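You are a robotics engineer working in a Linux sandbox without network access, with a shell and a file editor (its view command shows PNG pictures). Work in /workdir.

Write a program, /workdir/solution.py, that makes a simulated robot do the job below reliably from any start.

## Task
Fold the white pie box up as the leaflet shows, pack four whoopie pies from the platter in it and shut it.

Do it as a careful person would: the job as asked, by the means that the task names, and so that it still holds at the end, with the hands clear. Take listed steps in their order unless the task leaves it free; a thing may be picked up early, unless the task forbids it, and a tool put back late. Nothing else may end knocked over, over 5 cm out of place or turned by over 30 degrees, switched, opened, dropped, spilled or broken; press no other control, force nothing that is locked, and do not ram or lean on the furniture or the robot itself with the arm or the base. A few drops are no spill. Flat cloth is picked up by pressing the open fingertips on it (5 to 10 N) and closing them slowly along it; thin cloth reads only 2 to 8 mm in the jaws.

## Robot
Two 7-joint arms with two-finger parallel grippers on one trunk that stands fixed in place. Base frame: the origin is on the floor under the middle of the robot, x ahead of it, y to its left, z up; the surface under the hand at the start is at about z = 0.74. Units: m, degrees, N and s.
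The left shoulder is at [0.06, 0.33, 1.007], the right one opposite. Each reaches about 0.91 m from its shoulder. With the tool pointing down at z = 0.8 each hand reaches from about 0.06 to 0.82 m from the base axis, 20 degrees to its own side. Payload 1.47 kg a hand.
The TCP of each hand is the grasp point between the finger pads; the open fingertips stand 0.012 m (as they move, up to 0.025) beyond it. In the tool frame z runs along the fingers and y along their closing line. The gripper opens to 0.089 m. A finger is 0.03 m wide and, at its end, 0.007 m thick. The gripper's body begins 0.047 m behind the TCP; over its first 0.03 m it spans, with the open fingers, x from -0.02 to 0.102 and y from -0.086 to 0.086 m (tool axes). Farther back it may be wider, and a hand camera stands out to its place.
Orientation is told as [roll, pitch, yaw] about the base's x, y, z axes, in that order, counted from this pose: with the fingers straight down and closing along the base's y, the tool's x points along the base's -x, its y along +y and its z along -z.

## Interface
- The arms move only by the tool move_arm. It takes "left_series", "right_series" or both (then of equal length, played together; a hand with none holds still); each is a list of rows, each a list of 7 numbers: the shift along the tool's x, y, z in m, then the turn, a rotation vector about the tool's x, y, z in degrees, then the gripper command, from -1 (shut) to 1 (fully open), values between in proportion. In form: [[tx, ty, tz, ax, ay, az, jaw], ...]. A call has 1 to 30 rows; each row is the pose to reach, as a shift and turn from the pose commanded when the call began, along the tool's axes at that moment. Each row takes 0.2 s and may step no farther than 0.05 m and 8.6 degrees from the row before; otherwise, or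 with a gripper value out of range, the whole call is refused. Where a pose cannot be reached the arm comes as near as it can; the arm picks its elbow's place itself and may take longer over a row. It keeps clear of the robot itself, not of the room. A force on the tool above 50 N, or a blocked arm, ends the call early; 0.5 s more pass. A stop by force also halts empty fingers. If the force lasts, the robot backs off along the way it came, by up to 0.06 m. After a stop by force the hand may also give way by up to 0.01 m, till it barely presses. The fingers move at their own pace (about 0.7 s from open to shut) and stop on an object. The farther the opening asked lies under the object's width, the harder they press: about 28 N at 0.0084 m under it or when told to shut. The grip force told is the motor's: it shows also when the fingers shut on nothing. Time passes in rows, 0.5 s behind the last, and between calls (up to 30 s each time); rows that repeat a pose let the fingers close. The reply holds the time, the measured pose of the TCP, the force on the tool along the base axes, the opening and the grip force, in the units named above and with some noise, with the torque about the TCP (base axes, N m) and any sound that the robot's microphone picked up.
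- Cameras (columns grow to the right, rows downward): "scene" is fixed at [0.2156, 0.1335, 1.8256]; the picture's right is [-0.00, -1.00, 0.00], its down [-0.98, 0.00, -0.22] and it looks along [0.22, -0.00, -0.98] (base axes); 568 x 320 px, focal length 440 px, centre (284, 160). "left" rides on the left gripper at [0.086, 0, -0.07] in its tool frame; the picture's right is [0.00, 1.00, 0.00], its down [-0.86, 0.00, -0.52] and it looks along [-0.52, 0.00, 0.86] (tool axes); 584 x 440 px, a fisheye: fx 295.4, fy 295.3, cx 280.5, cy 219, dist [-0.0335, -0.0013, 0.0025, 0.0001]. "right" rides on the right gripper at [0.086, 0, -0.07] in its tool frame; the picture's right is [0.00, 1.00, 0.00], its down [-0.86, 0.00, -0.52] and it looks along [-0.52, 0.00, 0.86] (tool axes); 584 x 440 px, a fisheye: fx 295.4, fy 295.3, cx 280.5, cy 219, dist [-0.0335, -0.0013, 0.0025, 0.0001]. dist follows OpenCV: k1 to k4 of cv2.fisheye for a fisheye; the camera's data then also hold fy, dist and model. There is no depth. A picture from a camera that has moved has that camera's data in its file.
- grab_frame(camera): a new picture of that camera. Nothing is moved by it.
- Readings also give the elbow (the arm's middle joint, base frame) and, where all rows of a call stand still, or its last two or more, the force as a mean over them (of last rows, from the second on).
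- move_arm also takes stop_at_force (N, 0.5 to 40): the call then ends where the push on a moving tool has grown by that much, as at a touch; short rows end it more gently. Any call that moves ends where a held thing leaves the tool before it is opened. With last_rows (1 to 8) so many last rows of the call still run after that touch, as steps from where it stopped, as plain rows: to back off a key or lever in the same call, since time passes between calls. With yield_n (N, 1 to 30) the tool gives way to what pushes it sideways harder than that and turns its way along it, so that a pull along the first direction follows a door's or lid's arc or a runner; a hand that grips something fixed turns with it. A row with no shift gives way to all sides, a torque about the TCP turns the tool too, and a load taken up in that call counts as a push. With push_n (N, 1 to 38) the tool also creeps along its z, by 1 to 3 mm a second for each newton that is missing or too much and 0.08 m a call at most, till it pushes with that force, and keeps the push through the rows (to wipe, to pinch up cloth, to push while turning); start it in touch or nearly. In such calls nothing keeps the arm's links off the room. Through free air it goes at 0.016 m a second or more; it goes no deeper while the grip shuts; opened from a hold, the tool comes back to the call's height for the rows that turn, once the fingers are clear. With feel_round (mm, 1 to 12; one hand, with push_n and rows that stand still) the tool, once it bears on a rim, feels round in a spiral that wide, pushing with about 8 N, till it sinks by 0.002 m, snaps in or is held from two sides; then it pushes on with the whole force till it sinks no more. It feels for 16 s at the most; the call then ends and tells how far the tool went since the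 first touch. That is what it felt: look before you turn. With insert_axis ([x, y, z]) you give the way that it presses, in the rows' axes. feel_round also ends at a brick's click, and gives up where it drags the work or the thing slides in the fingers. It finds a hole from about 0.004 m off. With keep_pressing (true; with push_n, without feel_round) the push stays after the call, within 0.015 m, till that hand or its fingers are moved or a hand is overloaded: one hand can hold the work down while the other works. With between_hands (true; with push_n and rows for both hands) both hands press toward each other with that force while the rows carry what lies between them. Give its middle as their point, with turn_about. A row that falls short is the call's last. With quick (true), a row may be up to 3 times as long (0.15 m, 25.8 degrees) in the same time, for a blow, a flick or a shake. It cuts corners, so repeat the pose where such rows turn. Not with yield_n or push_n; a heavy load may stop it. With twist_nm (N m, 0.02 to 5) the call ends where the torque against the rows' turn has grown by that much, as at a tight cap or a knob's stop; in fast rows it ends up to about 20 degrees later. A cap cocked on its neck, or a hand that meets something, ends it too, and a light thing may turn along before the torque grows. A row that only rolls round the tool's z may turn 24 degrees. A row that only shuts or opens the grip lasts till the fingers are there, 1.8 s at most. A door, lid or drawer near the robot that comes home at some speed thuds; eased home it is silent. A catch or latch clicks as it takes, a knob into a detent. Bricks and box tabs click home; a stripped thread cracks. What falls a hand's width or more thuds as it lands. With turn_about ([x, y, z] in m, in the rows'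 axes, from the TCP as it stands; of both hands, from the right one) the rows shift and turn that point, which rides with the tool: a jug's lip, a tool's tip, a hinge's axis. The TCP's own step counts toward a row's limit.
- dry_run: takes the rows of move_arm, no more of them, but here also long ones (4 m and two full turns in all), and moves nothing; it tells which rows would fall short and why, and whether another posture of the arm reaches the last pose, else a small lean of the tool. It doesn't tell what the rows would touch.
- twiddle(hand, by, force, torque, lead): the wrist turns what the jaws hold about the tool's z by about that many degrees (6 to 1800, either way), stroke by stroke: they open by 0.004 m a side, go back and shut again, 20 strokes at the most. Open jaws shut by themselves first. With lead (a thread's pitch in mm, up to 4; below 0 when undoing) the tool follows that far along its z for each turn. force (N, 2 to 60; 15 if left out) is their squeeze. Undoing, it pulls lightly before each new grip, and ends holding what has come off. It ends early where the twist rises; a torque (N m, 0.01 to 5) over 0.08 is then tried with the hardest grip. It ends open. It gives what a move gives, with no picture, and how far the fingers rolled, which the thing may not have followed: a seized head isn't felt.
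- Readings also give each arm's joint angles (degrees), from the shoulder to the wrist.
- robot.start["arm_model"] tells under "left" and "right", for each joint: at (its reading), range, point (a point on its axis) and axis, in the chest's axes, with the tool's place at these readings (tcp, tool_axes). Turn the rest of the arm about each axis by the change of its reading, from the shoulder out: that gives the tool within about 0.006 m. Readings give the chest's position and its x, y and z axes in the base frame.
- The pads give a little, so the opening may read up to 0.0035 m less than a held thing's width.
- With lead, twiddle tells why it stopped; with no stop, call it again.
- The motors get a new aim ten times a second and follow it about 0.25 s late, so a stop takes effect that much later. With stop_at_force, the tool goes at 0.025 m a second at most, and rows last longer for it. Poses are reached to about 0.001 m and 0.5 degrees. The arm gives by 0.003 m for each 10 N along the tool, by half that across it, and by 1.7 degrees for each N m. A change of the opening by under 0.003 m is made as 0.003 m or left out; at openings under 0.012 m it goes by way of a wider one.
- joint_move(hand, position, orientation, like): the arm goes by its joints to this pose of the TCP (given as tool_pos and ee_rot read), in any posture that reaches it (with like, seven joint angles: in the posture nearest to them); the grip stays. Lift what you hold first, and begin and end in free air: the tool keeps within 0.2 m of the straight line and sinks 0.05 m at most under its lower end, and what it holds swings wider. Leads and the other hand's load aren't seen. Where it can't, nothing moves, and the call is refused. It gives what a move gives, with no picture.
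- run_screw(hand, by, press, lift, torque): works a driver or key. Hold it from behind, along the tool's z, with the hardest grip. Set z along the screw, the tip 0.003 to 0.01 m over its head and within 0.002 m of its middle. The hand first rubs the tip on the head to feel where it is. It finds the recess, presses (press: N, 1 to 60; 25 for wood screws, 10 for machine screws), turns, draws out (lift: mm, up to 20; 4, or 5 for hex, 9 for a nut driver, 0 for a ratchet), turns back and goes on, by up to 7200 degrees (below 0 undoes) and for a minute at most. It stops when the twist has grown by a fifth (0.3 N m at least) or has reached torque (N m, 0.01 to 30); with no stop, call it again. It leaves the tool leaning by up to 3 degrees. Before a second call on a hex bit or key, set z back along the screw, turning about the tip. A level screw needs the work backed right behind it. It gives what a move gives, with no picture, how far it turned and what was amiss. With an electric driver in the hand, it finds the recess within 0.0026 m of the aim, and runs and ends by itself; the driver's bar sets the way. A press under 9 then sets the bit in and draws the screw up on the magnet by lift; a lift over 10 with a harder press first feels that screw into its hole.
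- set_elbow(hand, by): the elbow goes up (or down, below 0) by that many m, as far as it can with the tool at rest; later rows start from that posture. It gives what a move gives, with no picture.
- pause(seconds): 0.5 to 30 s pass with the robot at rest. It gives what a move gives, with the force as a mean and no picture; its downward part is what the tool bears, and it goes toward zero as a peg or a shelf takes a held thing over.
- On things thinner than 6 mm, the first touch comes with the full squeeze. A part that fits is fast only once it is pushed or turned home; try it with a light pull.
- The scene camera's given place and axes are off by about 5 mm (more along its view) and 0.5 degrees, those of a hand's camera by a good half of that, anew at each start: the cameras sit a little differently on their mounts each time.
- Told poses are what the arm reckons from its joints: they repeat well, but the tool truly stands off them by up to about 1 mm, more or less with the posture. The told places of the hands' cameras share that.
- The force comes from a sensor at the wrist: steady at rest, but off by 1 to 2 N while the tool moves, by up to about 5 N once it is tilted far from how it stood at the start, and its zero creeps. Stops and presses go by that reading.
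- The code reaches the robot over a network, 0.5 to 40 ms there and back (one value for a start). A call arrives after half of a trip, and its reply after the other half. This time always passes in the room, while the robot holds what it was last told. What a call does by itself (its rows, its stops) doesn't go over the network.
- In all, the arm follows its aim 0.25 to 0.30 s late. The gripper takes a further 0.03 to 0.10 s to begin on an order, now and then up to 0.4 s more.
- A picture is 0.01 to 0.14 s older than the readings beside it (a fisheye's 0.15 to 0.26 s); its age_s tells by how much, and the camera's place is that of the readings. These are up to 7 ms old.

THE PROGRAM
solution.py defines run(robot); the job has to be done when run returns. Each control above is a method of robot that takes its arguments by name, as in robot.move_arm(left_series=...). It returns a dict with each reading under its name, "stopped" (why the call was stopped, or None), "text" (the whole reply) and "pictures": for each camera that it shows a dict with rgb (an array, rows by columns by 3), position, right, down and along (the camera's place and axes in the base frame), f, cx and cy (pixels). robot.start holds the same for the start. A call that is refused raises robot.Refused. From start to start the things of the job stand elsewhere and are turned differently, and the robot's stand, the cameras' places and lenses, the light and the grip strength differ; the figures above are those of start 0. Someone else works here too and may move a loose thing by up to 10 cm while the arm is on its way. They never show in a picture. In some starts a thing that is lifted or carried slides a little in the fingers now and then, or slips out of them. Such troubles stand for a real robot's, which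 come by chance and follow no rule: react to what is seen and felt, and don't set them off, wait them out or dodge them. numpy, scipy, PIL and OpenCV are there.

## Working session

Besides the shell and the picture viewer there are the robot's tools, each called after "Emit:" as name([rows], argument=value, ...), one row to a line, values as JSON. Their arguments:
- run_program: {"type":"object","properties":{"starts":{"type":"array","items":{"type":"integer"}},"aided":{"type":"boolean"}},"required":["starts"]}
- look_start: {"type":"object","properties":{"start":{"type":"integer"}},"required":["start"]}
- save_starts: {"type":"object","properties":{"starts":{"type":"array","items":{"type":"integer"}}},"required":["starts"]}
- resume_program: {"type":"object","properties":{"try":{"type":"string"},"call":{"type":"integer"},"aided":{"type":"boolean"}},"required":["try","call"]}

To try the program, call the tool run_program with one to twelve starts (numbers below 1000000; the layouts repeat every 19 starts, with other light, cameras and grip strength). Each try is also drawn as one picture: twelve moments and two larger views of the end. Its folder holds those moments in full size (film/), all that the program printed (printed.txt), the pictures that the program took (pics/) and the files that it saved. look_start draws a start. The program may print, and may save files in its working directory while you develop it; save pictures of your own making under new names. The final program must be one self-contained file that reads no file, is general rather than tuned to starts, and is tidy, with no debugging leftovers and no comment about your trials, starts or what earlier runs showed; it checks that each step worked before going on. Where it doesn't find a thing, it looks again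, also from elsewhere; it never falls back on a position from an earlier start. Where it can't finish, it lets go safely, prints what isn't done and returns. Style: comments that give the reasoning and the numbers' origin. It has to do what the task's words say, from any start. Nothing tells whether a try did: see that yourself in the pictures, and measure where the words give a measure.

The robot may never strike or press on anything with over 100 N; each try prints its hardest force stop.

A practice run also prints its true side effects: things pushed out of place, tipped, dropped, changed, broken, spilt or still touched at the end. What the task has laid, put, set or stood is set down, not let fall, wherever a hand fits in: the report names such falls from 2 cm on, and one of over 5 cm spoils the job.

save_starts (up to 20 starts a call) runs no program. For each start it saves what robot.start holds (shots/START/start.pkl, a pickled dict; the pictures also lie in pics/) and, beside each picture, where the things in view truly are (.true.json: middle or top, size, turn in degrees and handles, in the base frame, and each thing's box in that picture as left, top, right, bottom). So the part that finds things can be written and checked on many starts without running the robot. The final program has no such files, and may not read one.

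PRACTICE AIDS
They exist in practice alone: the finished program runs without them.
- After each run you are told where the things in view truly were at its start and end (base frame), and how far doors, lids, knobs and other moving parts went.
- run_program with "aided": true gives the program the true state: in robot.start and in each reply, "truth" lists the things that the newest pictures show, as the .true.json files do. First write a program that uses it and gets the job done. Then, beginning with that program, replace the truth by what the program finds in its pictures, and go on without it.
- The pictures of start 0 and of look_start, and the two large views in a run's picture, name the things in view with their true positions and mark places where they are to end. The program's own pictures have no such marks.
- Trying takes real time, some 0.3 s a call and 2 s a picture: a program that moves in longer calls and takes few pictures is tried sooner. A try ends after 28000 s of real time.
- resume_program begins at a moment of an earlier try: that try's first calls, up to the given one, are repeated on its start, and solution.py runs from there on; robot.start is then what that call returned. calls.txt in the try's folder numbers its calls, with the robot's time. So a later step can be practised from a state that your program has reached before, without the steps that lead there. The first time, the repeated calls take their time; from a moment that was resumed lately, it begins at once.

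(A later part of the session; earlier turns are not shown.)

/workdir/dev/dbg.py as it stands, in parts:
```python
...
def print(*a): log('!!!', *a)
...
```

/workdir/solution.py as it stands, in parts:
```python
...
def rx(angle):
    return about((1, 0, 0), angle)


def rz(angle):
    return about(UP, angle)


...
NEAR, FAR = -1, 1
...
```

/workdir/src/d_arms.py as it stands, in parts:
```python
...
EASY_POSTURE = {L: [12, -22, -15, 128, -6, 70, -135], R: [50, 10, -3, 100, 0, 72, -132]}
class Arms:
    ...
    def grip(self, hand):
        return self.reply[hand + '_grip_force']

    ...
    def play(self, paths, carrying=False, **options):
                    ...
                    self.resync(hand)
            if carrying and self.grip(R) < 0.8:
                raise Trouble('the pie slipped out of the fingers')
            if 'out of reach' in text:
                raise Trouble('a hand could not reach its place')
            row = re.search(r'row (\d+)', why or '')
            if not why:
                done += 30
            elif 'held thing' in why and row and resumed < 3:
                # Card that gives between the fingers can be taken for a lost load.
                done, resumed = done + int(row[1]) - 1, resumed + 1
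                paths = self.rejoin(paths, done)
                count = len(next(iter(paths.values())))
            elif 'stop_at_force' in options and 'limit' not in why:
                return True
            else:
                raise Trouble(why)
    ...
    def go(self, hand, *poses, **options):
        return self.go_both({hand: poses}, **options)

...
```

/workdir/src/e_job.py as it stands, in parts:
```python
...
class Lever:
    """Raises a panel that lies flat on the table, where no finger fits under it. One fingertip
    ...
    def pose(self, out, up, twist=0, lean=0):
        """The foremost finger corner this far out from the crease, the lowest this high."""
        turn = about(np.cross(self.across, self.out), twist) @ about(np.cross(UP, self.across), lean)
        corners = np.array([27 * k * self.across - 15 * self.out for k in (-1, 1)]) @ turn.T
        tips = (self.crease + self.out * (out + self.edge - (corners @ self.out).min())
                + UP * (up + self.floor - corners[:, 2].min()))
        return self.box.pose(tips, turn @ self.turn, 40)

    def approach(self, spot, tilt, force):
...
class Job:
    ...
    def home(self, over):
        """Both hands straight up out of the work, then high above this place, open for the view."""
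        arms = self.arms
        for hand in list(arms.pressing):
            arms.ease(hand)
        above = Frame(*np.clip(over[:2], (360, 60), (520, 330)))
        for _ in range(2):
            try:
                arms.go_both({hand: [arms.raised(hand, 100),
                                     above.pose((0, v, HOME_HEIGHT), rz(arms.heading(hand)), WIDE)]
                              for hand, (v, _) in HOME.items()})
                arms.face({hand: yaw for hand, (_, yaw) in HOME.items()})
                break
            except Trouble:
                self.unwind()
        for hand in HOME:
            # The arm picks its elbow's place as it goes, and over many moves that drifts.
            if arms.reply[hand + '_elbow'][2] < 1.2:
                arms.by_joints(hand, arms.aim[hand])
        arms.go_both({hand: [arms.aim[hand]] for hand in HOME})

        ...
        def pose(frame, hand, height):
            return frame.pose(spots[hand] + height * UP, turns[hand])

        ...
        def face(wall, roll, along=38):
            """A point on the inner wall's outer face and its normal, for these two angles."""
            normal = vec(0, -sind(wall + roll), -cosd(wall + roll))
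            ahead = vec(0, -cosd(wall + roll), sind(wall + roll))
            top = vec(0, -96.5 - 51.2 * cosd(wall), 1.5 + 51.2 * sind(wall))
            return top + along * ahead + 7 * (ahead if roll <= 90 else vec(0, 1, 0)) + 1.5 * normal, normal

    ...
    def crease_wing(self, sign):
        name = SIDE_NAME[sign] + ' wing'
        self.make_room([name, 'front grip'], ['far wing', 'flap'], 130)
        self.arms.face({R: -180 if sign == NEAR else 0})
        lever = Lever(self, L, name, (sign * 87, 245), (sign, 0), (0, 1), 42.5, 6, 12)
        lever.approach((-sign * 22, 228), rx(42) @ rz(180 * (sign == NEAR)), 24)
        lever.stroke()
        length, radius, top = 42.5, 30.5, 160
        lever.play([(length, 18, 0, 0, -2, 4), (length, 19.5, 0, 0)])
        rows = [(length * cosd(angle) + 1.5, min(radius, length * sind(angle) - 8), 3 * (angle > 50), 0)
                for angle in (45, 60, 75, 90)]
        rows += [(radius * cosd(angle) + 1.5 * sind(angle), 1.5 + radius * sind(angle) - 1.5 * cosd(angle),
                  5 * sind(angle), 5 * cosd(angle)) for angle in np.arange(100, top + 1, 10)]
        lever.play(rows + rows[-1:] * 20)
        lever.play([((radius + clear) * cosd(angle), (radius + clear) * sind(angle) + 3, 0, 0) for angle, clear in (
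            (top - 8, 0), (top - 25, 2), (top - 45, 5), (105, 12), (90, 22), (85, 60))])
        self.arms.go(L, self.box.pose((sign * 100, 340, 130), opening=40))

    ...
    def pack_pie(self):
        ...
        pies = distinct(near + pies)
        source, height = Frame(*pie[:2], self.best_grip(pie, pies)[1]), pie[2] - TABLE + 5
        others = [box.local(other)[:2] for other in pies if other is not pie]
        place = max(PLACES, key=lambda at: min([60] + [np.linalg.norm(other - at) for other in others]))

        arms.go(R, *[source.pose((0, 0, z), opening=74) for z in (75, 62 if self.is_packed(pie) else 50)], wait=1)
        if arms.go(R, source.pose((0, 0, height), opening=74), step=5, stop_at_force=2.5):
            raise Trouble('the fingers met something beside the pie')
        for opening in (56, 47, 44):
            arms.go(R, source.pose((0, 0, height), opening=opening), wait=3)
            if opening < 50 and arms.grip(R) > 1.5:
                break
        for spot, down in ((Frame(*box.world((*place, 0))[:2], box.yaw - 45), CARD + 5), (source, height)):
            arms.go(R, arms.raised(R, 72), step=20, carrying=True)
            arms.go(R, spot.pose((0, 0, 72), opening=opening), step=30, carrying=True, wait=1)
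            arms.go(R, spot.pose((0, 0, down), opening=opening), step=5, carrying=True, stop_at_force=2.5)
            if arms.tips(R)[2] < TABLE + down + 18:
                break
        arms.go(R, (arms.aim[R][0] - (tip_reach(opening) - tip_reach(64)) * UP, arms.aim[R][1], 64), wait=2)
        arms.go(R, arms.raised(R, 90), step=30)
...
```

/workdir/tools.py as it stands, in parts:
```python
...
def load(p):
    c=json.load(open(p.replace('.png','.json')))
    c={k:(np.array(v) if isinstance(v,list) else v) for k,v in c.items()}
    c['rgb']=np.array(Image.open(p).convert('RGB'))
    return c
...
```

```bash
cd /workdir && for s in 2 5 7 9 12; do echo == $s; grep -E 'LOOK|SURVEY|^== |jm' runs/036_start$s/log.txt | sed -E 's/ err .*clicks/ clicks/; s/\[\(.*\)\] J/J/' | cut -c1-170; done; cat dev/kin.py
```

```text
== 2
   jm 1 left t2 [  14.  -28.  -11.  129.   -5.   79. -140.] elbow 1.29 err [-0.4 -0.5 -0.2]
   jm 2 right t4 [  48.  -24.  -22.  125.   -9.   78. -150.] elbow 1.294 err [-0.3 -0.3  0.1]
#11 SURVEY q 0.93 [390.6 223.1  20. ] clicks 0 t12 J [-15 -20   5 130   2  70 -11] [ 65  22 -18  83   7  76  46]
== raise_side -1 call 11
== slide_blank call 11 11 [385. 260.   0.]
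#22 LOOK q 1.0 [384.3 256.2   4.8] clicks 0 t30  J [   7  -28  -21  135  -10   72 -154] [  51   25    8   78   -4   78 -121]
#44 LOOK q 0.99 [384.5 256.2   4.8] clicks 0 t68  J [  10  -29  -23  135  -12   72 -152] [  48   24   12   79   -5   77 -120]
== raise_side 1 call 44
#65 LOOK q 0.99 [383.5 256.3   4.9] clicks 0 t105  J [  27  -34  -36  134  -20   75 -144] [  39   25   23   79  -10   78 -117]
== fold_ears front call 65
#84 LOOK q 0.99 [383.5 256.3   4.9] clicks 0 t142  J [  26  -33  -35  135  -19   75 -145] [  38   25   25   80  -10   77 -117]
== raise_front call 84
#104 LOOK q 0.99 [382.6 255.9   4.9] clicks 0 t175  J [  24  -33  -34  135  -19   74 -145] [  40   25   23   80  -10   77 -118]
== roll_front call 104
#153 LOOK q 0.99 [382.8 255.8   5.2] clicks 2 t250  J [  28  -35  -37  135  -21   75 -144] [  35   24   28   81  -11   76 -116]
== fold_ears back call 153
== slide_tray call 153 13 [395. 130.   0.]
#164 LOOK q 0.98 [393.7 130.9   0.1] clicks 2 t265  J [  34  -31  -25  136  -13   73 -129] [  18    4   30  107   -2   69 -131]
#182 LOOK q 0.98 [393.2 130.4   0.1] clicks 2 t299  J [  10  -28   -6  137   -3   71 -139] [  -3    5   52  107   -4   69 -129]
== crease_wing -1 call 182
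#207 LOOK q 0.98 [393.4 129.9   0.2] clicks 2 t346  J [  72  -50  -50  134  -36   85 -107] [   9    4   39  108   -2   68 -130]
== crease_wing 1 call 207
#229 LOOK q 0.98 [393.2 129.4   0.3] clicks 2 t385  J [  65  -45  -47  134  -31   82 -112] [   4    4   45  108   -2   68 -130]
== crease_flap call 229
#250 LOOK q 0.97 [393.1 129.4   0.3] clicks 2 t422  J [  63  -44  -45  135  -30   80 -113] [  -1    5   50  108   -3   69 -130]
== raise_lid call 250
   jm 270 left t457 [  16.  -29.  -11.  137.   -6.   72. -136.] elbow 1.2893 err [-0.1 -0.1 -0.7]
#273 LOOK q 0.96 [392.4 128.7   0.4] clicks 2 t458 J [  16  -29  -11  137   -6   72 -136] [  -7    7   58  105   -7   71 -127]
== pack_pie call 273
#290 LOOK q 0.96 [392.1 128.3   0.4] clicks 2 t481 J [  17  -29  -11  137   -6   72 -136] [   1    6   50  105   -5   71 -128]
== pack_pie call 290
#307 LOOK q 0.96 [392.2 128.4   0.4] clicks 2 t505 J [  18  -29  -12  137   -6   72 -135] [   5    6   45  106   -4   71 -129]
== pack_pie call 307
#325 LOOK q 0.97 [392.2 128.5   0.4] clicks 2 t532 J [  18  -29  -12  137   -6   72 -136] [   9    5   40  106   -3   70 -130]
== pack_pie call 325
#342 LOOK q 0.95 [392.1 128.5   0.4] clicks 2 t556 J [  18  -29  -12  137   -6   72 -135] [  13    5   36  106   -3   70 -130]
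== shut call 342
#377 LOOK q 0.96 [391.5 125.3   0. ] clicks 2 t615 J [  14  -29   -8  137   -4   71 -138] [  16    5   33  105   -3   71 -130]
== 5
   jm 1 left t1 [  14.  -28.  -12.  129.   -5.   79. -140.] elbow 1.29 err [-0.2  0.9  0.3]
   jm 2 right t3 [  48.  -24.  -22.  125.   -9.   78. -150.] elbow 1.294 err [-0.2  0.1 -0. ]
#11 SURVEY q 0.97 [463.5 189.9 -18.1] clicks 0 t11 J [-15 -20   5 130   2  70 -11] [ 66  22 -20  83   7  76  46]
== raise_side -1 call 11
== slide_blank call 11 10 [425. 260.   0.]
#22 LOOK q 1.0 [431.8 255.2  -3.1] clicks 0 t29  J [ -11  -18   -5  129   -2   70 -160] [  47   30   10   71   -5   80 -124]
#44 LOOK q 0.99 [432.4 254.9  -3. ] clicks 0 t67  J [  -8  -17   -6  128   -2   70 -159] [  45   30   12   70   -6   80 -124]
== raise_side 1 call 44
#65 LOOK q 0.97 [431.4 254.9  -3. ] clicks 0 t106  J [-124   37  123  126  -31   79 -133] [  44   30   13   70   -6   80 -123]
== fold_ears front call 65
#84 LOOK q 0.98 [431.4 254.8  -2.9] clicks 0 t141  J [-117   45  120  125  -38   84 -127] [  42   30   17   70   -8   80 -122]
== raise_front call 84
#104 LOOK q 1.0 [431.1 254.6  -3. ] clicks 0 t173  J [-116   47  120  125  -39   84 -126] [  44   31   13   69   -7   81 -123]
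== roll_front call 104
#156 LOOK q 0.98 [431.3 254.4  -3.2] clicks 2 t252  J [-116   46  120  125  -39   84 -126] [  42   31   17   69   -9   81 -122]
== fold_ears back call 156
== slide_tray call 156 13 [425. 130.   0.]
#167 LOOK q 0.98 [424.8 129.4  -0.1] clicks 2 t267  J [-109   41  127  129  -32   80 -112] [  28    9   19  100   -3   72 -132]
#185 LOOK q 0.99 [425.4 129.4  -0. ] clicks 2 t299  J [ -99   50  123  128  -40   87 -105] [   6   11   43  100   -8   72 -129]
== crease_wing -1 call 185
   jm 194 left t316 [  17.  -22.  -12.  132.   -5.   70. -137.] elbow 1.2979 err [-0.   0.5  0.1]
#197 LOOK q 0.99 [426.  129.2   0.1] clicks 2 t316  J [  17  -22  -12  132   -5   70 -137] [   8   11   40  100   -8   72 -129]
== crease_wing -1 call 197
#222 LOOK q 0.98 [425.5 128.    0.2] clicks 2 t361  J [  54  -30  -42  130  -20   74 -124] [  13   10   35  100   -6   71 -131]
== crease_wing 1 call 222
#244 LOOK q 0.98 [425.3 127.8   0.2] clicks 2 t402  J [-119   33  133  130  -24   76 -120] [   9   10   39  100   -7   72 -130]
== crease_flap call 244
   jm 263 left t440 [  16.  -22.  -11.  131.   -4.   70. -137.] elbow 1.298 err [ 0.4 -0.   0.4]
#266 LOOK q 0.97 [425.5 128.    0.2] clicks 2 t440  J [  16  -22  -11  131   -4   70 -137] [   5   11   45  100   -8   72 -129]
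== raise_lid call 266
#288 LOOK q 0.96 [425.2 128.6   0.2] clicks 2 t474 J [  32  -24  -25  131  -10   71 -132] [   3   11   47  100   -8   72 -129]
== pack_pie call 288
#305 LOOK q 0.95 [425.3 128.6   0.2] clicks 2 t497 J [  34  -24  -26  132  -11   71 -132] [   2   12   47  100   -9   72 -128]
== pack_pie call 305
#322 LOOK q 0.95 [425.1 128.6   0.1] clicks 2 t520 J [  33  -24  -26  131  -10   71 -132] [  -9   16   62  100  -14   73 -125]
== pack_pie call 322
#339 LOOK q 0.95 [425.1 128.7   0.1] clicks 2 t544 J [  33  -24  -25  132  -10   71 -132] [ -10   16   62  100  -14   73 -125]
== pack_pie call 339
#356 LOOK q 0.94 [424.9 128.8   0.1] clicks 2 t567 J [  32  -24  -25  131  -10   71 -132] [ -81  -15  120  100   14   73 -145]
== shut call 356
#391 LOOK q 0.97 [425.1 125.   -0.1] clicks 2 t624 J [  29  -24  -22  132   -9   71 -134] [ -82  -15  120  100   14   73 -145]
== 7
   jm 1 left t2 [  14.  -28.  -11.  129.   -5.   79. -140.] elbow 1.29 err [ 0.   0.3 -0. ]
   jm 2 right t3 [  48.  -25.  -22.  125.   -9.   78. -150.] elbow 1.2939 err [-0.3  0.1 -0.2]
#11 SURVEY q 0.99 [481.3  91.5  -8.8] clicks 0 t11 J [-15 -20   5 130   2  70 -11] [ 65  22 -19  82   7  76  46]
== raise_side -1 call 11
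== slide_blank call 11 18 [440. 260.   0.]
#22 LOOK q 0.99 [448.3 244.3  -2.3] clicks 0 t31  J [ -13  -16   -2  126   -1   70 -160] [  51   32    3   66   -1   82 -126]
#44 LOOK q 0.97 [448.4 244.   -2.3] clicks 0 t71  J [ -12  -14   -1  125   -1   69 -158] [  47   31    6   69   -3   81 -127]
== raise_side 1 call 44
#65 LOOK q 0.96 [448.5 244.4  -2.2] clicks 0 t107  J [-122   33  121  123  -28   77 -134] [  42   31   14   69   -7   81 -125]
== fold_ears front call 65
#84 LOOK q 0.97 [447.2 244.5  -2.3] clicks 0 t141  J [-115   39  118  123  -34   80 -129] [  40   31   17   69   -9   81 -124]
== raise_front call 84
#104 LOOK q 0.98 [446.7 245.1  -2.3] clicks 0 t173  J [-114   41  118  123  -36   82 -128] [  43   31   13   68   -7   81 -125]
== roll_front call 104
#151 LOOK q 0.94 [447.7 246.2  -2.5] clicks 2 t246  J [-114   41  118  123  -36   82 -128] [  37   31   22   70  -11   80 -122]
== fold_ears back call 151
== slide_tray call 151 12 [435. 130.   0.]
#162 LOOK q 0.94 [435.  131.5  -0.3] clicks 2 t259  J [-109   38  126  128  -30   79 -115] [  22   10   25   99   -4   72 -132]
#180 LOOK q 0.96 [435.  131.6  -0.3] clicks 2 t291  J [-112   35  128  128  -28   77 -117] [   7   13   43   98   -9   72 -129]
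== crease_wing -1 call 180
#199 LOOK q 0.97 [437.6 132.7  -1. ] clicks 2 t320  J [-130   27  141  129  -18   72 -126] [  12   11   37   99   -7   72 -129]
== crease_wing -1 call 199
#218 LOOK q 0.94 [440.3 134.   -1.5] clicks 2 t346  J [-128   28  138  129  -20   72 -125] [  15   11   34   99   -6   72 -130]
== crease_wing -1 call 218
#243 LOOK q 0.94 [440.5 133.9  -1.5] clicks 2 t391  J [ -94   53  120  126  -44   89 -104] [  16   12   32   97   -7   72 -131]
== crease_wing 1 call 243
#265 LOOK q 0.97 [440.7 133.8  -1.4] clicks 2 t430  J [ -98   48  121  126  -40   85 -107] [  13   13   35   97   -8   72 -130]
== crease_flap call 265
   jm 284 left t467 [  17.  -19.  -13.  129.   -4.   70. -139.] elbow 1.301 err [-0.1  0.4  0.5]
#287 LOOK q 0.95 [440.8 132.9  -1.4] clicks 2 t468  J [  17  -19  -12  129   -4   70 -139] [   8   13   40   98   -9   72 -130]
== raise_lid call 287
#309 LOOK q 0.91 [440.6 130.7  -1.8] clicks 2 t501 J [  32  -21  -26  129  -10   70 -134] [   6   14   43   98   -9   72 -129]
== pack_pie call 309
#326 LOOK q 0.93 [440.6 131.4  -1.8] clicks 2 t524 J [  32  -21  -25  129   -9   70 -134] [  10   12   37   99   -7   71 -131]
== pack_pie call 326
#343 LOOK q 0.92 [440.7 131.6  -1.8] clicks 2 t549 J [  31  -21  -25  129   -9   70 -134] [  10   13   38   98   -8   72 -131]
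== pack_pie call 343
#364 LOOK q 0.95 [440.6 131.8  -1.8] clicks 2 t579 J [  31  -21  -24  129   -9   70 -134] [  13   12   34   97   -7   72 -131]
== pack_pie call 364
#382 LOOK q 0.95 [440.1 131.9  -1.9] clicks 2 t605 J [  30  -21  -24  129   -9   70 -134] [  16   12   31   97   -6   73 -131]
== shut call 382
#417 LOOK q 0.96 [439.4 130.4  -2.1] clicks 2 t664 J [  25  -20  -20  129   -7   69 -136] [  18   12   29   97   -5   72 -132]
== 9
   jm 1 left t1 [  14.  -28.  -11.  129.   -5.   79. -140.] elbow 1.29 err [-0.5  0.1 -0.2]
   jm 2 right t3 [  48.  -25.  -22.  125.   -9.   78. -150.] elbow 1.294 err [-0.7  0.2  0.6]
#11 SURVEY q 1.0 [413.5 170.8  -3.6] clicks 0 t10 J [-15 -20   5 130   2  70 -11] [ 66  22 -19  82   7  77  46]
== raise_side -1 call 11
== slide_blank call 11 9 [425. 260.   0.]
#22 LOOK q 0.99 [423.4 250.7  -0.9] clicks 0 t28  J [  -1  -19  -14  129   -4   70 -158] [  49   30    8   69   -4   81 -124]
#44 LOOK q 0.99 [423.9 250.7  -0.9] clicks 0 t67  J [   5  -20  -18  130   -6   70 -155] [  47   29    9   72   -4   80 -124]
== raise_side 1 call 44
#65 LOOK q 0.97 [424.  251.4  -0.9] clicks 0 t108  J [-130   35  127  128  -28   77 -136] [  44   29   14   72   -7   80 -123]
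== fold_ears front call 65
#84 LOOK q 0.96 [424.5 251.2  -0.8] clicks 0 t144  J [-118   46  122  127  -38   84 -126] [  43   29   15   72   -7   80 -122]
== raise_front call 84
#104 LOOK q 0.98 [424.1 251.8  -0.9] clicks 0 t177  J [-118   46  122  126  -38   84 -126] [  45   29   12   72   -6   80 -123]
== roll_front call 104
#152 LOOK q 0.93 [423.6 250.   -1.3] clicks 2 t248  J [-118   47  121  126  -38   84 -126] [  40   30   20   72  -10   80 -121]
== fold_ears back call 152
== slide_tray call 152 13 [435. 130.   0.]
#163 LOOK q 0.94 [434.9 130.2  -0.5] clicks 2 t262  J [-108   39  125  128  -31   79 -114] [  25   10   22   98   -4   72 -132]
#181 LOOK q 0.95 [434.8 129.5  -0.4] clicks 2 t294  J [-111   37  127  128  -29   77 -116] [   8   12   41   99   -9   72 -129]
== crease_wing -1 call 181
#200 LOOK q 0.95 [436.5 130.7  -1.1] clicks 2 t324  J [-131   27  141  129  -18   72 -126] [  13   11   36   99   -7   72 -129]
== crease_wing -1 call 200
#219 LOOK q 0.96 [439.7 131.6  -1.8] clicks 2 t351  J [-130   28  140  129  -18   72 -126] [  16   12   33   98   -7   73 -129]
== crease_wing -1 call 219
#231 LOOK q 0.95 [439.2 131.5  -1.9] clicks 2 t367  J [ -94   52  120  125  -43   88 -104] [  15   12   34   97   -7   73 -130]
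== crease_wing -1 call 231
   jm 254 left t414 [  17.  -19.  -12.  129.   -4.   70. -138.] elbow 1.301 err [-0.3 -0.5  0.5]
#257 LOOK q 0.92 [438.9 130.2  -1.9] clicks 2 t415  J [  17  -19  -12  129   -4   70 -138] [  16   14   32   95   -8   74 -131]
== crease_wing 1 call 257
#279 LOOK q 0.93 [438.8 129.6  -1.8] clicks 2 t457  J [-117   32  130  128  -25   75 -120] [  13   14   36   95   -8   74 -130]
== crease_flap call 279
   jm 298 left t494 [  17.  -19.  -12.  129.   -4.   70. -138.] elbow 1.301 err [-0.2 -0.2 -0.5]
#301 LOOK q 0.92 [438.4 128.5  -1.7] clicks 2 t494  J [  17  -19  -12  129   -4   70 -138] [   9   14   41   95  -10   75 -128]
== raise_lid call 301
#323 LOOK q 0.89 [437.9 128.5  -2.2] clicks 2 t528 J [  35  -21  -27  129  -10   70 -133] [   8   15   42   96  -10   74 -129]
== pack_pie call 323
#340 LOOK q 0.9 [437.9 128.8  -2.2] clicks 2 t552 J [  34  -22  -27  129  -10   70 -133] [  11   14   38   96   -9   74 -129]
== pack_pie call 340
#357 LOOK q 0.89 [438.1 129.1  -2.2] clicks 2 t578 J [  33  -22  -26  129  -10   70 -133] [  14   14   34   96   -8   74 -130]
== pack_pie call 357
#374 LOOK q 0.89 [437.8 128.9  -2.2] clicks 2 t601 J [  33  -21  -26  130  -10   70 -133] [  15   13   34   96   -8   74 -130]
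== pack_pie call 374
#392 LOOK q 0.9 [437.7 129.2  -2.3] clicks 2 t626 J [  32  -21  -25  130  -10   70 -133] [  15   11   32   98   -6   72 -131]
== shut call 392
#427 LOOK q 0.9 [437.2 126.5  -2.4] clicks 2 t684 J [  29  -21  -22  130   -8   70 -134] [  17   11   30   98   -6   72 -132]
== 12
   jm 1 left t2 [  14.  -28.  -11.  128.   -5.   79. -140.] elbow 1.2912 err [ 0.9 -0.6  0.2]
   jm 2 right t9 [  47.  -24.  -21.  125.   -9.   78. -151.] elbow 1.294 err [-0.4  0.1  0.1]
#11 SURVEY q 0.95 [415.6 117.5 -29.5] clicks 0 t18 J [-15 -20   5 130   2  70 -11] [ 65  22 -19  83   7  76  46]
== raise_side -1 call 11
== slide_blank call 11 15 [445. 260.   0.]
#22 LOOK q 0.94 [444.3 243.7  -6.1] clicks 0 t36  J [  -9  -14   -6  125   -2   69 -159] [  48   33    6   65   -3   82 -126]
#44 LOOK q 0.99 [443.9 243.6  -6.1] clicks 0 t76  J [  -8  -16   -5  126   -2   69 -157] [  47   29    7   71   -3   80 -126]
== raise_side 1 call 44
#65 LOOK q 0.99 [443.6 243.5  -5.9] clicks 0 t114  J [-122   35  122  124  -30   78 -132] [  46   30    8   71   -4   80 -126]
== fold_ears front call 65
#84 LOOK q 0.96 [443.1 242.7  -5.9] clicks 0 t151  J [-115   41  120  124  -36   82 -127] [  45   29    9   71   -4   80 -126]
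== raise_front call 84
#104 LOOK q 0.97 [442.5 243.1  -5.9] clicks 0 t184  J [-114   43  119  124  -37   82 -126] [  46   30    7   70   -4   80 -126]
== roll_front call 104
#150 LOOK q 0.98 [443.4 241.4  -5.5] clicks 2 t257  J [-115   42  119  124  -36   82 -127] [  44   30   10   70   -5   80 -125]
== fold_ears back call 150
== slide_tray call 150 12 [435. 130.  -0.]
#161 LOOK q 0.98 [433.9 131.8  -0. ] clicks 2 t270  J [-109   37  126  128  -30   78 -115] [  35   10   11   98   -2   72 -133]
#179 LOOK q 0.97 [433.8 132.2  -0. ] clicks 2 t303  J [-113   35  128  128  -28   77 -117] [  10   12   39   98   -8   72 -129]
== crease_wing -1 call 179
#198 LOOK q 0.99 [436.5 132.8  -0.4] clicks 2 t330  J [-131   27  141  129  -18   72 -126] [  15   10   34  100   -6   71 -130]
== crease_wing -1 call 198
#217 LOOK q 0.97 [438.9 133.3  -0.9] clicks 2 t360  J [-130   28  140  129  -18   72 -126] [  16   11   32   99   -6   71 -130]
== crease_wing -1 call 217
#236 LOOK q 0.99 [441.3 134.5  -1.2] clicks 2 t387  J [-130   26  139  128  -18   72 -127] [  18   11   30   99   -6   71 -130]
== crease_wing -1 call 236
#261 LOOK q 0.95 [440.7 134.2  -1.2] clicks 2 t431  J [ -99   47  121  126  -39   84 -108] [  18   13   30   96   -6   73 -130]
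== crease_wing 1 call 261
#283 LOOK q 0.96 [440.9 133.9  -1.1] clicks 2 t472  J [-105   42  123  127  -34   80 -112] [  13   14   35   96   -8   73 -130]
== crease_flap call 283
   jm 302 left t509 [  17.  -19.  -13.  129.   -4.   70. -139.] elbow 1.3011 err [ 0.3 -0.2 -0.2]
#305 LOOK q 0.95 [440.7 133.6  -1.1] clicks 2 t510  J [  17  -19  -13  129   -4   70 -139] [  10   14   38   96   -9   73 -129]
== raise_lid call 305
#327 LOOK q 0.88 [439.3 132.5  -1.2] clicks 2 t544 J [  32  -20  -25  129   -9   70 -134] [   7   15   42   96  -10   74 -128]
== pack_pie call 327
#345 LOOK q 0.95 [439.4 132.4  -1.3] clicks 2 t570 J [  31  -21  -25  129   -9   70 -135] [  10   14   39   96   -9   73 -129]
== pack_pie call 345
#362 LOOK q 0.93 [439.3 132.5  -1.2] clicks 2 t595 J [  30  -21  -24  129   -9   70 -135] [   7   15   43   96  -10   74 -128]
== pack_pie call 362
#379 LOOK q 0.93 [439.2 132.7  -1.3] clicks 2 t620 J [  30  -21  -24  129   -8   70 -135] [   8   15   41   96  -10   74 -128]
== pack_pie call 379
#396 LOOK q 0.94 [439.3 132.3  -1.2] clicks 2 t644 J [  30  -21  -24  129   -8   70 -135] [   5   15   45   96  -11   74 -128]
== shut call 396
#431 LOOK q 0.99 [438.6 130.   -1.6] clicks 2 t704 J [  26  -20  -20  129   -7   70 -136] [   7   14   43   96  -10   73 -128]
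import numpy as np
from scipy.spatial.transform import Rotation as Rot
def fk(m,q,chest=np.array([0,0,1.007])):
    Rm=np.eye(3); t=np.zeros(3); ax=[];pt=[]
    for a,p,d in zip(np.array(m['axis']),np.array(m['point']),np.radians(np.array(q)-m['at'])):
        a=Rm@a/np.linalg.norm(a); p=Rm@p+t; ax.append(a); pt.append(p)
        S=Rot.from_rotvec(a*d).as_matrix(); Rm=S@Rm; t=S@(t-p)+p
    tcp=Rm@m['tcp']+t; ax=np.array(ax); pt=np.array(pt)
    J=np.vstack([np.cross(ax,tcp-pt).T,ax.T])
    return tcp+chest,Rm@np.array(m['tool_axes']).T,J,pt+chest
```

```bash
cd /workdir && awk '/== pack_pie/{c++} c>=1' runs/036_start7/log.txt | cut -c1-250 | sed -n 1,110p; python3 -c "
import json;t=json.load(open('shots/0/pics/000_scene.true.json'));t=t['things'] if isinstance(t,dict) else t
for x in t:
    if 'leaf' in x['name'] or 'platter' in x['name']: print(x)"
```

```text
== pack_pie call 309
     #310 t502 pack_pie:1158<carry_out:1276 | l [ -0.2 260.4 274.8] F[ 0.3 -0.2  0.4] w88.7 g0.0 j7 -146 e1297 
   pies [([540, -365, 752], [3.5, -1.4, 0.0]), ([596, -293, 752], [2.9, -0.7, 0.0]), ([472, -312, 752], [2.7, -1.2, 0.0]), ([528, -240, 752], [2.4, -1.1, 0.0])]
     #311 t505 pack_pie:1171<carry_out:1276 | r [  99.9 -368.7   71.7] F[ 0.5 -0.7  0.4] w73.7 g0.0 j7 -117 e1280 
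   pies [([526, -238, 752], [0.4, 1.0, 0.0]), ([595, -292, 752], [2.3, 0.0, 0.0]), ([471, -312, 752], [2.3, -0.6, 0.0])]
     #313 t506 pack_pie:1181<carry_out:1276 | r [  98.  -366.8   46.6] F[ 0.4 -0.8  0.9] w73.7 g0.0 j7 -116 e1273 
     #314 t508 pack_pie:1182<carry_out:1276 | r [  98.2 -366.2   13.5] F[ 0.3 -1.   1.2] w73.7 g0.0 j7 -113 e1262 
     #315 t509 pack_pie:1185<carry_out:1276 | r [  98.  -366.    13.8] F[ 0.2 -0.9  0.6] w55.7 g0.0 j7 -114 e1263 
     #316 t511 pack_pie:1185<carry_out:1276 | r [  97.9 -365.9   13.5] F[ 0.2 -0.9  0.5] w47.6 g2.5 j7 -114 e1264 
     #317 t512 pack_pie:1189<carry_out:1276 | r [  98.  -367.    69.1] F[ 0.4 -0.8  0.5] w48.1 g1.8 j7 -117 e1281 
     #318 t515 pack_pie:1190<carry_out:1276 | r [35.2 36.6 72.1] F[-0.5 -0.9  0.6] w48.1 g2.2 j7 -72 e1180 
     #319 t518 pack_pie:1191<carry_out:1276 | r [35.7 36.5  8.4] F[-0.2 -0.7  0.9] w48.1 g1.9 j7 -71 e1156 
     #320 t520 pack_pie:1194<carry_out:1276 | r [35.9 36.5  8.1] F[-0.1 -1.   0.9] w64.4 g0.0 j7 -71 e1155 
     #321 t521 pack_pie:1195<carry_out:1276 | r [36.1 35.7 90.7] F[ 0.4 -1.   0.6] w64.4 g0.0 j7 -72 e1184 
#326 LOOK q 0.93 [440.6 131.4  -1.8] err [1.6 0.4 0.2] {'inner wall': (102, 92.8), 'flap': (40, 45.5)} clicks 2 t524 [(36, 36, 17), (115, -489, 26), (46, -437, 26), (171, -416, 26)] J [  32  -21  -25  129   -9   70 -134] [  10   12   37   99   -7   7
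   pies [([479, 165, 743], [1.4, -1.3, 0.0]), ([544, -362, 752], [3.6, -1.3, 0.0]), ([601, -291, 752], [3.2, -0.6, 0.0]), ([476, -309, 752], [3.3, -1.6, 0.0])]
== pack_pie call 326
     #327 t526 pack_pie:1158<carry_out:1276 | l [ -0.1 260.6 274.6] F[ 0.5 -0.3  0.1] w88.7 g0.1 j7 -146 e1297 
   pies [([479, 165, 743], [1.4, -1.3, 0.0]), ([544, -362, 752], [3.6, -1.3, 0.0]), ([601, -291, 752], [3.2, -0.6, 0.0]), ([476, -309, 752], [3.3, -1.6, 0.0])]
     #328 t529 pack_pie:1171<carry_out:1276 | r [  49.7 -439.6   71.2] F[ 0.2 -1.2  0.2] w73.9 g0.0 j7 -130 e1297 
   pies [([536, -462, 740], [-3.9, -100.8, -12.0]), ([473, -306, 752], [0.5, 0.6, 0.0]), ([542, -361, 752], [2.0, -0.5, 0.0])]
     #330 t530 pack_pie:1181<carry_out:1276 | r [  47.1 -436.5   45.6] F[-0.2 -0.4  0.4] w73.9 g0.0 j7 -129 e1292 
     #331 t532 pack_pie:1182<carry_out:1276 | r [  47.2 -436.7   13.3] F[-0.1 -1.1  0.7] w73.9 g0.0 j7 -127 e1284 
     #332 t534 pack_pie:1185<carry_out:1276 | r [  46.8 -436.8   13.3] F[-0.1 -0.9  0.7] w56.0 g0.1 j7 -127 e1285 
     #333 t535 pack_pie:1185<carry_out:1276 | r [  47.  -436.7   12.9] F[-0.3 -0.9  0.6] w48.1 g2.2 j7 -127 e1285 
     #334 t536 pack_pie:1189<carry_out:1276 | r [  46.2 -437.3   67.9] F[-0.4 -1.  -0.2] w48.1 g1.9 j7 -130 e1298 
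     #335 t540 pack_pie:1190<carry_out:1276 | r [-36.   35.9  72. ] F[ 0.  -1.1  0.3] w48.1 g1.9 j7 -65 e1212 
     #336 t543 pack_pie:1191<carry_out:1276 | r [-35.8  37.    8.4] F[ 0.  -1.2  0.6] w48.1 g2.1 j7 -63 e1187 
     #337 t544 pack_pie:1194<carry_out:1276 | r [-35.9  37.    7.8] F[-0.1 -0.8  0.7] w63.5 g0.1 j7 -63 e1185 
     #338 t546 pack_pie:1195<carry_out:1276 | r [-36.1  35.7  90.1] F[-0.4 -0.6  0.4] w63.5 g0.0 j7 -66 e1216 
#343 LOOK q 0.92 [440.7 131.6  -1.8] err [1.7 0.6 0.2] {'inner wall': (103, 92.8), 'flap': (42, 45.5)} clicks 2 t549 [(36, 36, 17), (-35, 36, 17), (117, -488, 26), (173, -414, 26)] J [  31  -21  -25  129   -9   70 -134] [  10   13   38   98   -8   72
   pies [([408, 167, 743], [0.6, -2.2, 0.0]), ([479, 165, 743], [1.5, -1.5, 0.0]), ([546, -361, 752], [3.6, -1.3, 0.0]), ([604, -289, 752], [3.5, -1.2, 0.0])]
== pack_pie call 343
     #344 t551 pack_pie:1158<carry_out:1276 | l [  0.1 260.3 275. ] F[0.1 0.4 0.1] w88.7 g0.2 j7 -146 e1298 
   pies [([408, 167, 743], [0.6, -2.2, 0.0]), ([479, 165, 743], [1.5, -1.5, 0.0]), ([546, -361, 752], [3.6, -1.3, 0.0]), ([604, -289, 752], [3.5, -1.2, 0.0])]
     #345 t554 pack_pie:1171<carry_out:1276 | r [ 176.2 -416.6   71.4] F[ 0.3 -1.3  0.1] w73.7 g0.0 j7 -124 e1252 
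   pies [([601, -289, 752], [0.9, -1.0, 0.0]), ([543, -361, 752], [1.4, -1.2, 0.0])]
     #347 t555 pack_pie:1181<carry_out:1276 | r [ 173.9 -415.6   46.3] F[ 0.1 -1.   0.4] w73.7 g0.1 j7 -123 e1245 
     #348 t557 pack_pie:1182<carry_out:1276 | r [ 173.7 -415.5   13.6] F[-0.2 -1.   0.7] w73.7 g0.0 j7 -122 e1233 
     #349 t558 pack_pie:1185<carry_out:1276 | r [ 173.4 -415.7   13.6] F[ 0.  -0.9  0.5] w55.7 g0.1 j7 -122 e1235 
     #350 t560 pack_pie:1185<carry_out:1276 | r [ 173.4 -415.5   13.2] F[-0.2 -0.9  0.6] w47.6 g1.5 j7 -122 e1235 
   >> 351 ['stopped in row 4 (right hand): the held thing left the tool; the commanded pose is now the measured one']
     #351 t561 pack_pie:1185<carry_out:1276 | r [ 173.5 -415.7   13.5] F[-0.1 -0.9  1. ] w45.5 g6.5 j7 -122 e1235 
   >> 352 ['stopped in row 1 (right hand): the held thing left the tool; the commanded pose is now the measured one']
     #352 t562 pack_pie:1185<carry_out:1276 | r [ 173.4 -415.1   17.4] F[ 0.2 -1.   0.9] w46.4 g6.1 j7 -122 e1237 
   >> 353 ['stopped in row 1 (right hand): the held thing left the tool; the commanded pose is now the measured one']
     #353 t563 pack_pie:1185<carry_out:1276 | r [ 173.4 -415.1   17.3] F[-0.2 -1.4  1.7] w45.5 g5.7 j7 -122 e1237 
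     #354 t564 pack_pie:1185<carry_out:1276 | r [ 173.5 -415.1   17.4] F[ 0.1 -1.   1. ] w44.7 g1.8 j7 -122 e1237 
     #355 t565 pack_pie:1189<carry_out:1276 | r [ 173.2 -416.    71.8] F[ 0.1 -0.6 -0.5] w44.4 g2.2 j7 -123 e1255 
     #356 t569 pack_pie:1190<carry_out:1276 | r [ 36.  -34.7  75.5] F[ 0.2 -0.8  0.8] w44.4 g1.9 j7 -77 e1223 
     #357 t572 pack_pie:1191<carry_out:1276 | r [ 36.2 -34.5  11.9] F[ 0.  -1.   0.2] w44.4 g2.0 j7 -76 e1200 
     #358 t573 pack_pie:1194<carry_out:1276 | r [ 36.8 -34.5  11.9] F[-0.1 -1.1  0.5] w64.4 g0.0 j7 -75 e1199 
     #359 t574 pack_pie:1195<carry_out:1276 | r [ 36.1 -35.6  93.5] F[ 0.1 -1.   0.6] w64.4 g0.0 j7 -78 e1228 
#364 LOOK q 0.95 [440.6 131.8  -1.8] err [1.6 0.8 0.2] {'inner wall': (103, 92.8), 'flap': (42, 45.5)} clicks 2 t579 [(36, 35, 17), (-35, 36, 17), (37, -34, 17), (121, -487, 26)] J [  31  -21  -24  129   -9   70 -134] [  13   12   34   97   -7   72 -
   pies [([408, 167, 743], [0.8, -2.3, 0.0]), ([479, 164, 743], [1.5, -1.5, 0.0]), ([474, 95, 743], [-1.5, -1.9, 0.0]), ([550, -360, 752], [3.6, -1.1, 0.0])]
== pack_pie call 364
     #365 t581 pack_pie:1158<carry_out:1276 | l [  0.4 259.8 273.4] F[ 0.3 -0.1  0. ] w88.7 g0.1 j7 -147 e1298 
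   pies [([408, 167, 743], [0.8, -2.3, 0.0]), ([479, 164, 743], [1.5, -1.5, 0.0]), ([474, 95, 743], [-1.5, -1.9, 0.0]), ([550, -360, 752], [3.6, -1.1, 0.0])]
     #366 t584 pack_pie:1171<carry_out:1276 | r [ 124.7 -488.1   74.7] F[-0.  -1.2  0.5] w73.9 g0.0 j7 -135 e1277 
   pies [([547, -358, 752], [0.6, 1.0, 0.0])]
     #368 t585 pack_pie:1181<carry_out:1276 | r [ 121.7 -485.9   49.6] F[ 0.1 -1.1  0.8] w73.9 g0.0 j7 -134 e1271 
     #369 t587 pack_pie:1182<carry_out:1276 | r [ 121.6 -485.4   16.2] F[ 0.  -1.2  0.9] w73.9 g0.0 j7 -133 e1260 
     #370 t588 pack_pie:1185<carry_out:1276 | r [ 121.5 -485.5   16.2] F[ 0.  -1.   0.4] w56.0 g0.1 j7 -133 e1262 
     #371 t590 pack_pie:1185<carry_out:1276 | r [ 121.5 -485.6   16.5] F[ 0.2 -1.   0.6] w47.6 g1.5 j7 -133 e1263 
     #372 t591 pack_pie:1185<carry_out:1276 | r [ 121.5 -485.6   15.9] F[ 0.2 -1.1  0.6] w44.4 g4.0 j7 -133 e1263 
     #373 t592 pack_pie:1189<carry_out:1276 | r [ 121.2 -486.5   71.8] F[-0.1 -1.   0.6] w44.4 g4.6 j7 -135 e1279 
     #374 t596 pack_pie:1190<carry_out:1276 | r [-35.9 -34.9  75.9] F[-0.2 -1.   0.3] w44.4 g3.7 j7 -72 e1251 
     #375 t600 pack_pie:1191<carry_out:1276 | r [-35.8 -34.   11.5] F[ 0.  -0.8  0.4] w44.4 g3.8 j7 -70 e1228 
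     #376 t601 pack_pie:1194<carry_out:1276 | r [-35.7 -34.2  12.1] F[ 0.2 -1.1  0.7] w64.1 g0.0 j7 -70 e1227 
     #377 t602 pack_pie:1195<carry_out:1276 | r [-35.5 -35.4  93.6] F[ 0.  -1.2  0.9] w64.1 g0.0 j7 -73 e1255 
#382 LOOK q 0.95 [440.1 131.9  -1.9] err [1.1 0.9 0.1] {'inner wall': (103, 92.8)} clicks 2 t605 [(37, 35, 17), (-34, 36, 17), (37, -34, 17), (-35, -35, 17)] J [  30  -21  -24  129   -9   70 -134] [  16   12   31   97   -6   73 -131]
   pies [([407, 167, 743], [0.5, -1.8, 0.0]), ([479, 165, 743], [1.3, -1.2, 0.0]), ([405, 96, 743], [0.6, -1.7, 0.0]), ([474, 95, 743], [-1.7, -1.5, 0.0])]
== shut call 382
     #383 t608 shut:1215<carry_out:1276 | l [ -5.2 179.1 254.1] F[0.4 0.3 0.2] w88.7 g0.1 j7 28 e1301 | r [  3.5 -91.8 258.5] F[ 0.4 -0.9  1.2] w88.7 g0.1 j7 36 e1286 
     #384 t609 shut:1215<carry_out:1276 | l [ -5.3 178.9 254.1] F[ 0.2  0.1 -0.1] w88.7 g0.0 j7 91 e1301 | r [  4.5 -91.5 258.2] F[-0.2 -0.7  1.2] w88.7 g0.0 j7 135 e1286 
     #385 t611 shut:1216<carry_out:1276 | r [   0.8 -129.8   98.6] F[-0.4 -0.9  0.8] w0.0 g23.2 j7 114 e1290 
   confirm q 0.97 [-0.4 -2.7 -0. ]
     #387 t612 shut:1218<carry_out:1276 | r [   0.3 -112.1   29.1] F[ 0.4 -1.1  0.6] w0.0 g22.7 j7 113 e1268 
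     #388 t615 shut:1219<carry_out:1276 | l [  1.1 325.   30. ] F[-0.   0.9 -0.3] w0.0 g23.2 j7 33 e1267 
     #389 t622 shut:1220<carry_out:1276 | l [  0.2  12.4 163.7] F[0.  1.8 0. ] w0.0 g22.3 j7 78 e1304 {'lid': 39.8}
     #390 t623 shut:1220<carry_out:1276 | l [  1.3   2.7 155.5] F[0.1 1.4 0.2] w0.0 g22.4 j7 82 e1304 {'lid': 44.7}
     #391 t624 shut:1223<carry_out:1276 | r [   0.8 -166.2  170.1] F[ 0.  -1.2  0.9] w0.0 g22.4 j7 117 e1302 {'back wall': 90.5, 'far back ear': 90.0}
     #392 t626 shut:1224<carry_out:1276 | l [  1.6 -23.  121.2] F[-0.1  1.2  0.4] w0.0 g22.0 j7 95 e1302 {'lid': 61.5}
     #393 t627 shut:1225<carry_out:1276 | r [   0.4 -105.6  157.8] F[-0.1 -0.9  0.7] w0.0 g22.8 j7 125 e1293 
     #394 t628 shut:1226<carry_out:1276 | r [   0.5 -105.8  126.4] F[ 0.3 -1.1  1.3] w0.0 g21.7 j7 124 e1289 {'flap': 47.7}
     #395 t630 shut:1228<carry_out:1276 | l [  1.1 -12.9 141. ] F[ 0.1  0.4 -0.1] w0.0 g22.8 j7 94 e1304 | r [   0.2 -106.   126.5] F[-0.1 -1.1  1.7] w0.0 g22.4 j7 124 e1289 
     #396 t632 shut:1229<carry_out:1276 | l [  0.6 126.6  39.5] F[0.2 0.8 0.2] w0.0 g23.0 j7 68 e1297 | r [   0.1 -105.9  126.5] F[ 0.1 -1.   1.2] w0.0 g21.4 j7 124 e1289 {'flap': 49.8, 'near back ear': 89.8}
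     #397 t633 shut:1231<carry_out:1276 | l [  1.2 112.5  39. ] F[ 0.5  2.1 -0.1] w0.0 g22.2 j7 70 e1296 | r [   0.2 -106.1  126.5] F[ 0.2 -1.7  1.5] w0.0 g22.2 j7 124 e1289 
     #398 t634 shut:1235<carry_out:1276 | l [  1.5 111.9  38.9] F[-0.7  3.   0.1] w0.0 g22.3 j7 70 e1296 | r [  -0.2 -103.7  122.9] F[ 0.5 -2.5  1.7] w0.0 g22.4 j7 124 e1288 {'flap': 59.9}
     #399 t635 shut:1235<carry_out:1276 | l [  1.3 111.4  39.1] F[ 0.3  3.6 -0.1] w0.0 g22.1 j7 70 e1297 | r [   0.1 -100.8  119.3] F[ 0.4 -2.7  2.1] w0.0 g22.1 j7 124 e1287 {'flap': 71.1}
     #400 t636 shut:1235<carry_out:1276 | l [  1.1 111.4  39.1] F[ 0.3  3.7 -0.1] w0.0 g21.6 j7 70 e1297 | r [  0.1 -98.  115.2] F[-0.1 -3.7  2.7] w0.0 g22.3 j7 124 e1286 {'flap': 80.7}
     #401 t637 shut:1235<carry_out:1276 | l [  1.1 111.1  39.2] F[ 0.5  4.5 -0.2] w0.0 g22.0 j7 70 e1297 | r [ -0.2 -94.7 109.8] F[ 0.6 -4.2  2.5] w0.0 g22.2 j7 125 e1284 {'flap': 91.1}
     #402 t639 shut:1235<carry_out:1276 | l [  1.  110.7  39.2] F[-0.2  5.3 -0.1] w0.0 g21.9 j7 70 e1297 | r [ -0.2 -92.1 101.1] F[ 0.6 -4.5  2. ] w0.0 g22.1 j7 125 e1282 {'flap': 103.5, 'lid': 64.5}
     #403 t640 shut:1235<carry_out:1276 | l [  1.  110.7  39.2] F[-0.1  5.3 -0.2] w0.0 g22.1 j7 70 e1297 | r [ -0.3 -92.7  89.2] F[ 0.7 -4.9  2.3] w0.0 g22.3 j7 125 e1279 {'flap': 108.7, 'lid': 68.3}
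     #404 t642 shut:1235<carry_out:1276 | l [  1.  110.4  39.2] F[-0.1  4.7 -0.2] w0.0 g22.4 j7 70 e1297 | r [ -0.5 -95.2  77. ] F[ 0.7 -4.8  1.8] w0.0 g21.9 j7 124 e1277 {'lid': 72.4}
     #405 t643 shut:1235<carry_out:1276 | l [  0.9 110.2  39.2] F[-0.   4.5 -0.1] w0.0 g22.1 j7 70 e1297 | r [ -0.7 -96.8  66.9] F[-0.2 -4.1  1.9] w0.0 g22.5 j7 124 e1274 {'lid': 75.6, 'Y': 130.0}
     #406 t644 shut:1235<carry_out:1276 | l [  1.  110.1  39.2] F[-0.1  4.2 -0.2] w0.0 g22.2 j7 70 e1297 | r [ -0.6 -97.7  58.3] F[ 0.4 -3.6  1.3] w0.0 g22.0 j7 123 e1272 {'lid': 78.3}
     #407 t646 shut:1237<carry_out:1276 | l [  1.7 112.   39.2] F[ 0.2  1.  -0.1] w0.0 g22.1 j7 70 e1296 | r [   0.3 -108.8   58.5] F[ 0.2 -0.9  0.8] w0.0 g22.6 j7 121 e1275 {'flap': 93.2, 'back wall': 88.1, 'lid': 80.8}
     #408 t648 shut:1239<carry_out:1276 | r [  1.1 -62.7 109. ] F[ 0.1 -0.9  1. ] w0.0 g22.8 j7 141 e1263 {'flap': 91.4}
     #409 t654 shut:1241<carry_out:1276 | r [  0.2 -65.9  56.5] F[ 0.1 -1.2  1.3] w0.0 g21.7 j7 141 e1251 {'flap': 87.7, 'lid': 91.9}
     #410 t656 shut:1242<carry_out:1276 | r [  0.8 -66.   74.2] F[-0.1 -1.1  0.6] w0.0 g22.0 j7 141 e1255 
     #411 t656 shut:1243<carry_out:1276 | l [  1.6 131.6  39.1] F[-0.1  0.4 -0.2] w0.0 g22.5 j7 67 e1297 
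#417 LOOK q 0.96 [439.4 130.4  -2.1] err [0.8 1.8 0. ] {'wall top': (89, 86.3), 'inner wall': (103, 92.8), 'back wall': (91, 87.5), 'lid': (87, 91.9), 'flap': (87, 87.7), 'near back ear': (90, 89.5), 'near wing': (92, None), 'far back ear': (90, None
!!! The box is folded, holds four pies and is shut.
END 417 664.1 {'wall top': 86.3, 'lid': 91.9, 'flap': 87.7, 'inner wall': 92.8, 'front wall': 89.4, 'far front ear': 89.6, 'near front ear': 89.6, 'back wall': 87.5, 'near back ear': 89.5, 'far wing': 90.1}
{'name': 'platter', 'centre': [0.537, -0.167, 0.746], 'size': [0.175, 0.19, 0.012], 'yaw': 32.0, 'tilt': 0, 'foot_top_z': [0.74, 0.752], 'box': [354, 81, 452, 175]}
{'name': 'leaflet', 'centre': [0.745, 0.223, 0.873], 'size': [0.42, 0.193, 0.265], 'yaw': -92.0, 'tilt': 0, 'foot_top_z': [0.74, 1.005], 'box': [149, 0, 340, 88]}
```

```bash
cd /workdir && cp -r src /tmp/v/src_036 && grep -hE 'pack_pie:118[45]' runs/036_*/log.txt | grep -oE 'w4[0-9.]+ g[0-9.]+' | sort | tr '\n' ';' ; echo; grep -h 'held thing' runs/036_*/log.txt | wc -l
python3 - <<'E'
import re
p='src/e_job.py'; s=open(p).read()
s=s.replace("""            # The arm picks its elbow's place as it goes, and over many moves that drifts.
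            if arms.reply[hand + '_elbow'][2] < 1.2:
""","""            # The arm picks its elbow's place as it goes, and over many moves the shoulder's three
            # joints drift towards postures from which the next step is out of reach.
            if np.abs(np.subtract(arms.reply[hand + '_joint angles'], EASY_POSTURE[hand])[:3]).max() > 40:
""")
s=s.replace("""        self.arms.face({R: -180 if sign == NEAR else 0})
        lever = Lever(self, L, name, (sign * 87, 245), (sign, 0), (0, 1), 42.5, 6, 12)
        lever.approach((-sign * 22, 228), rx(42) @ rz(180 * (sign == NEAR)), 24)
""","""        if sign == NEAR:
            self.arms.face({L: 180, R: -180})
        turn = rz(180 if sign == NEAR else 0)
        lever = Lever(self, L, name, (sign * 87, 245), (sign, 0), (0, 1), 42.5, 6, 12, turn)
        lever.approach((-sign * 22, 228), rx(42) @ turn, 24)
""")
s=s.replace("self.box.pose((sign * 100, 340, 130), opening=40))","self.box.pose((sign * 100, 340, 130), turn, 40))")
s=s.replace("""        for opening in (56, 47, 44):
            arms.go(R, source.pose((0, 0, height), opening=opening), wait=3)
            if opening < 50 and arms.grip(R) > 1.5:
""","""        for opening in (56, 46.5, 43.5):
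            arms.go(R, source.pose((0, 0, height), opening=opening), wait=3)
            if opening < 50 and arms.grip(R) > 1:
""")
open(p,'w').write(s)
p='src/d_arms.py'; s=open(p).read()
s=s.replace("row and resumed < 3","row and resumed < 8")
open(p,'w').write(s)
E
cat src/*.py dev/dbg.py > solution.py; python3 -m py_compile solution.py
```

```text
w44.4 g4.0;w44.7 g1.8;w45.5 g5.7;w45.5 g6.5;w45.6 g3.1;w46.4 g6.1;w47.5 g1.9;w47.5 g2.3;w47.5 g2.3;w47.6 g1.5;w47.6 g1.5;w47.6 g2.5;w47.7 g1.7;w48.0 g2.7;w48.0 g3.0;w48.1 g1.4;w48.1 g1.6;w48.1 g2.0;w48.1 g2.0;w48.1 g2.2;w48.1 g2.2;w48.1 g2.5;w48.1 g2.5;w48.1 g3.1;w48.5 g2.4;w48.5 g2.7;w48.8 g8.5;w49.7 g5.7;
14
```

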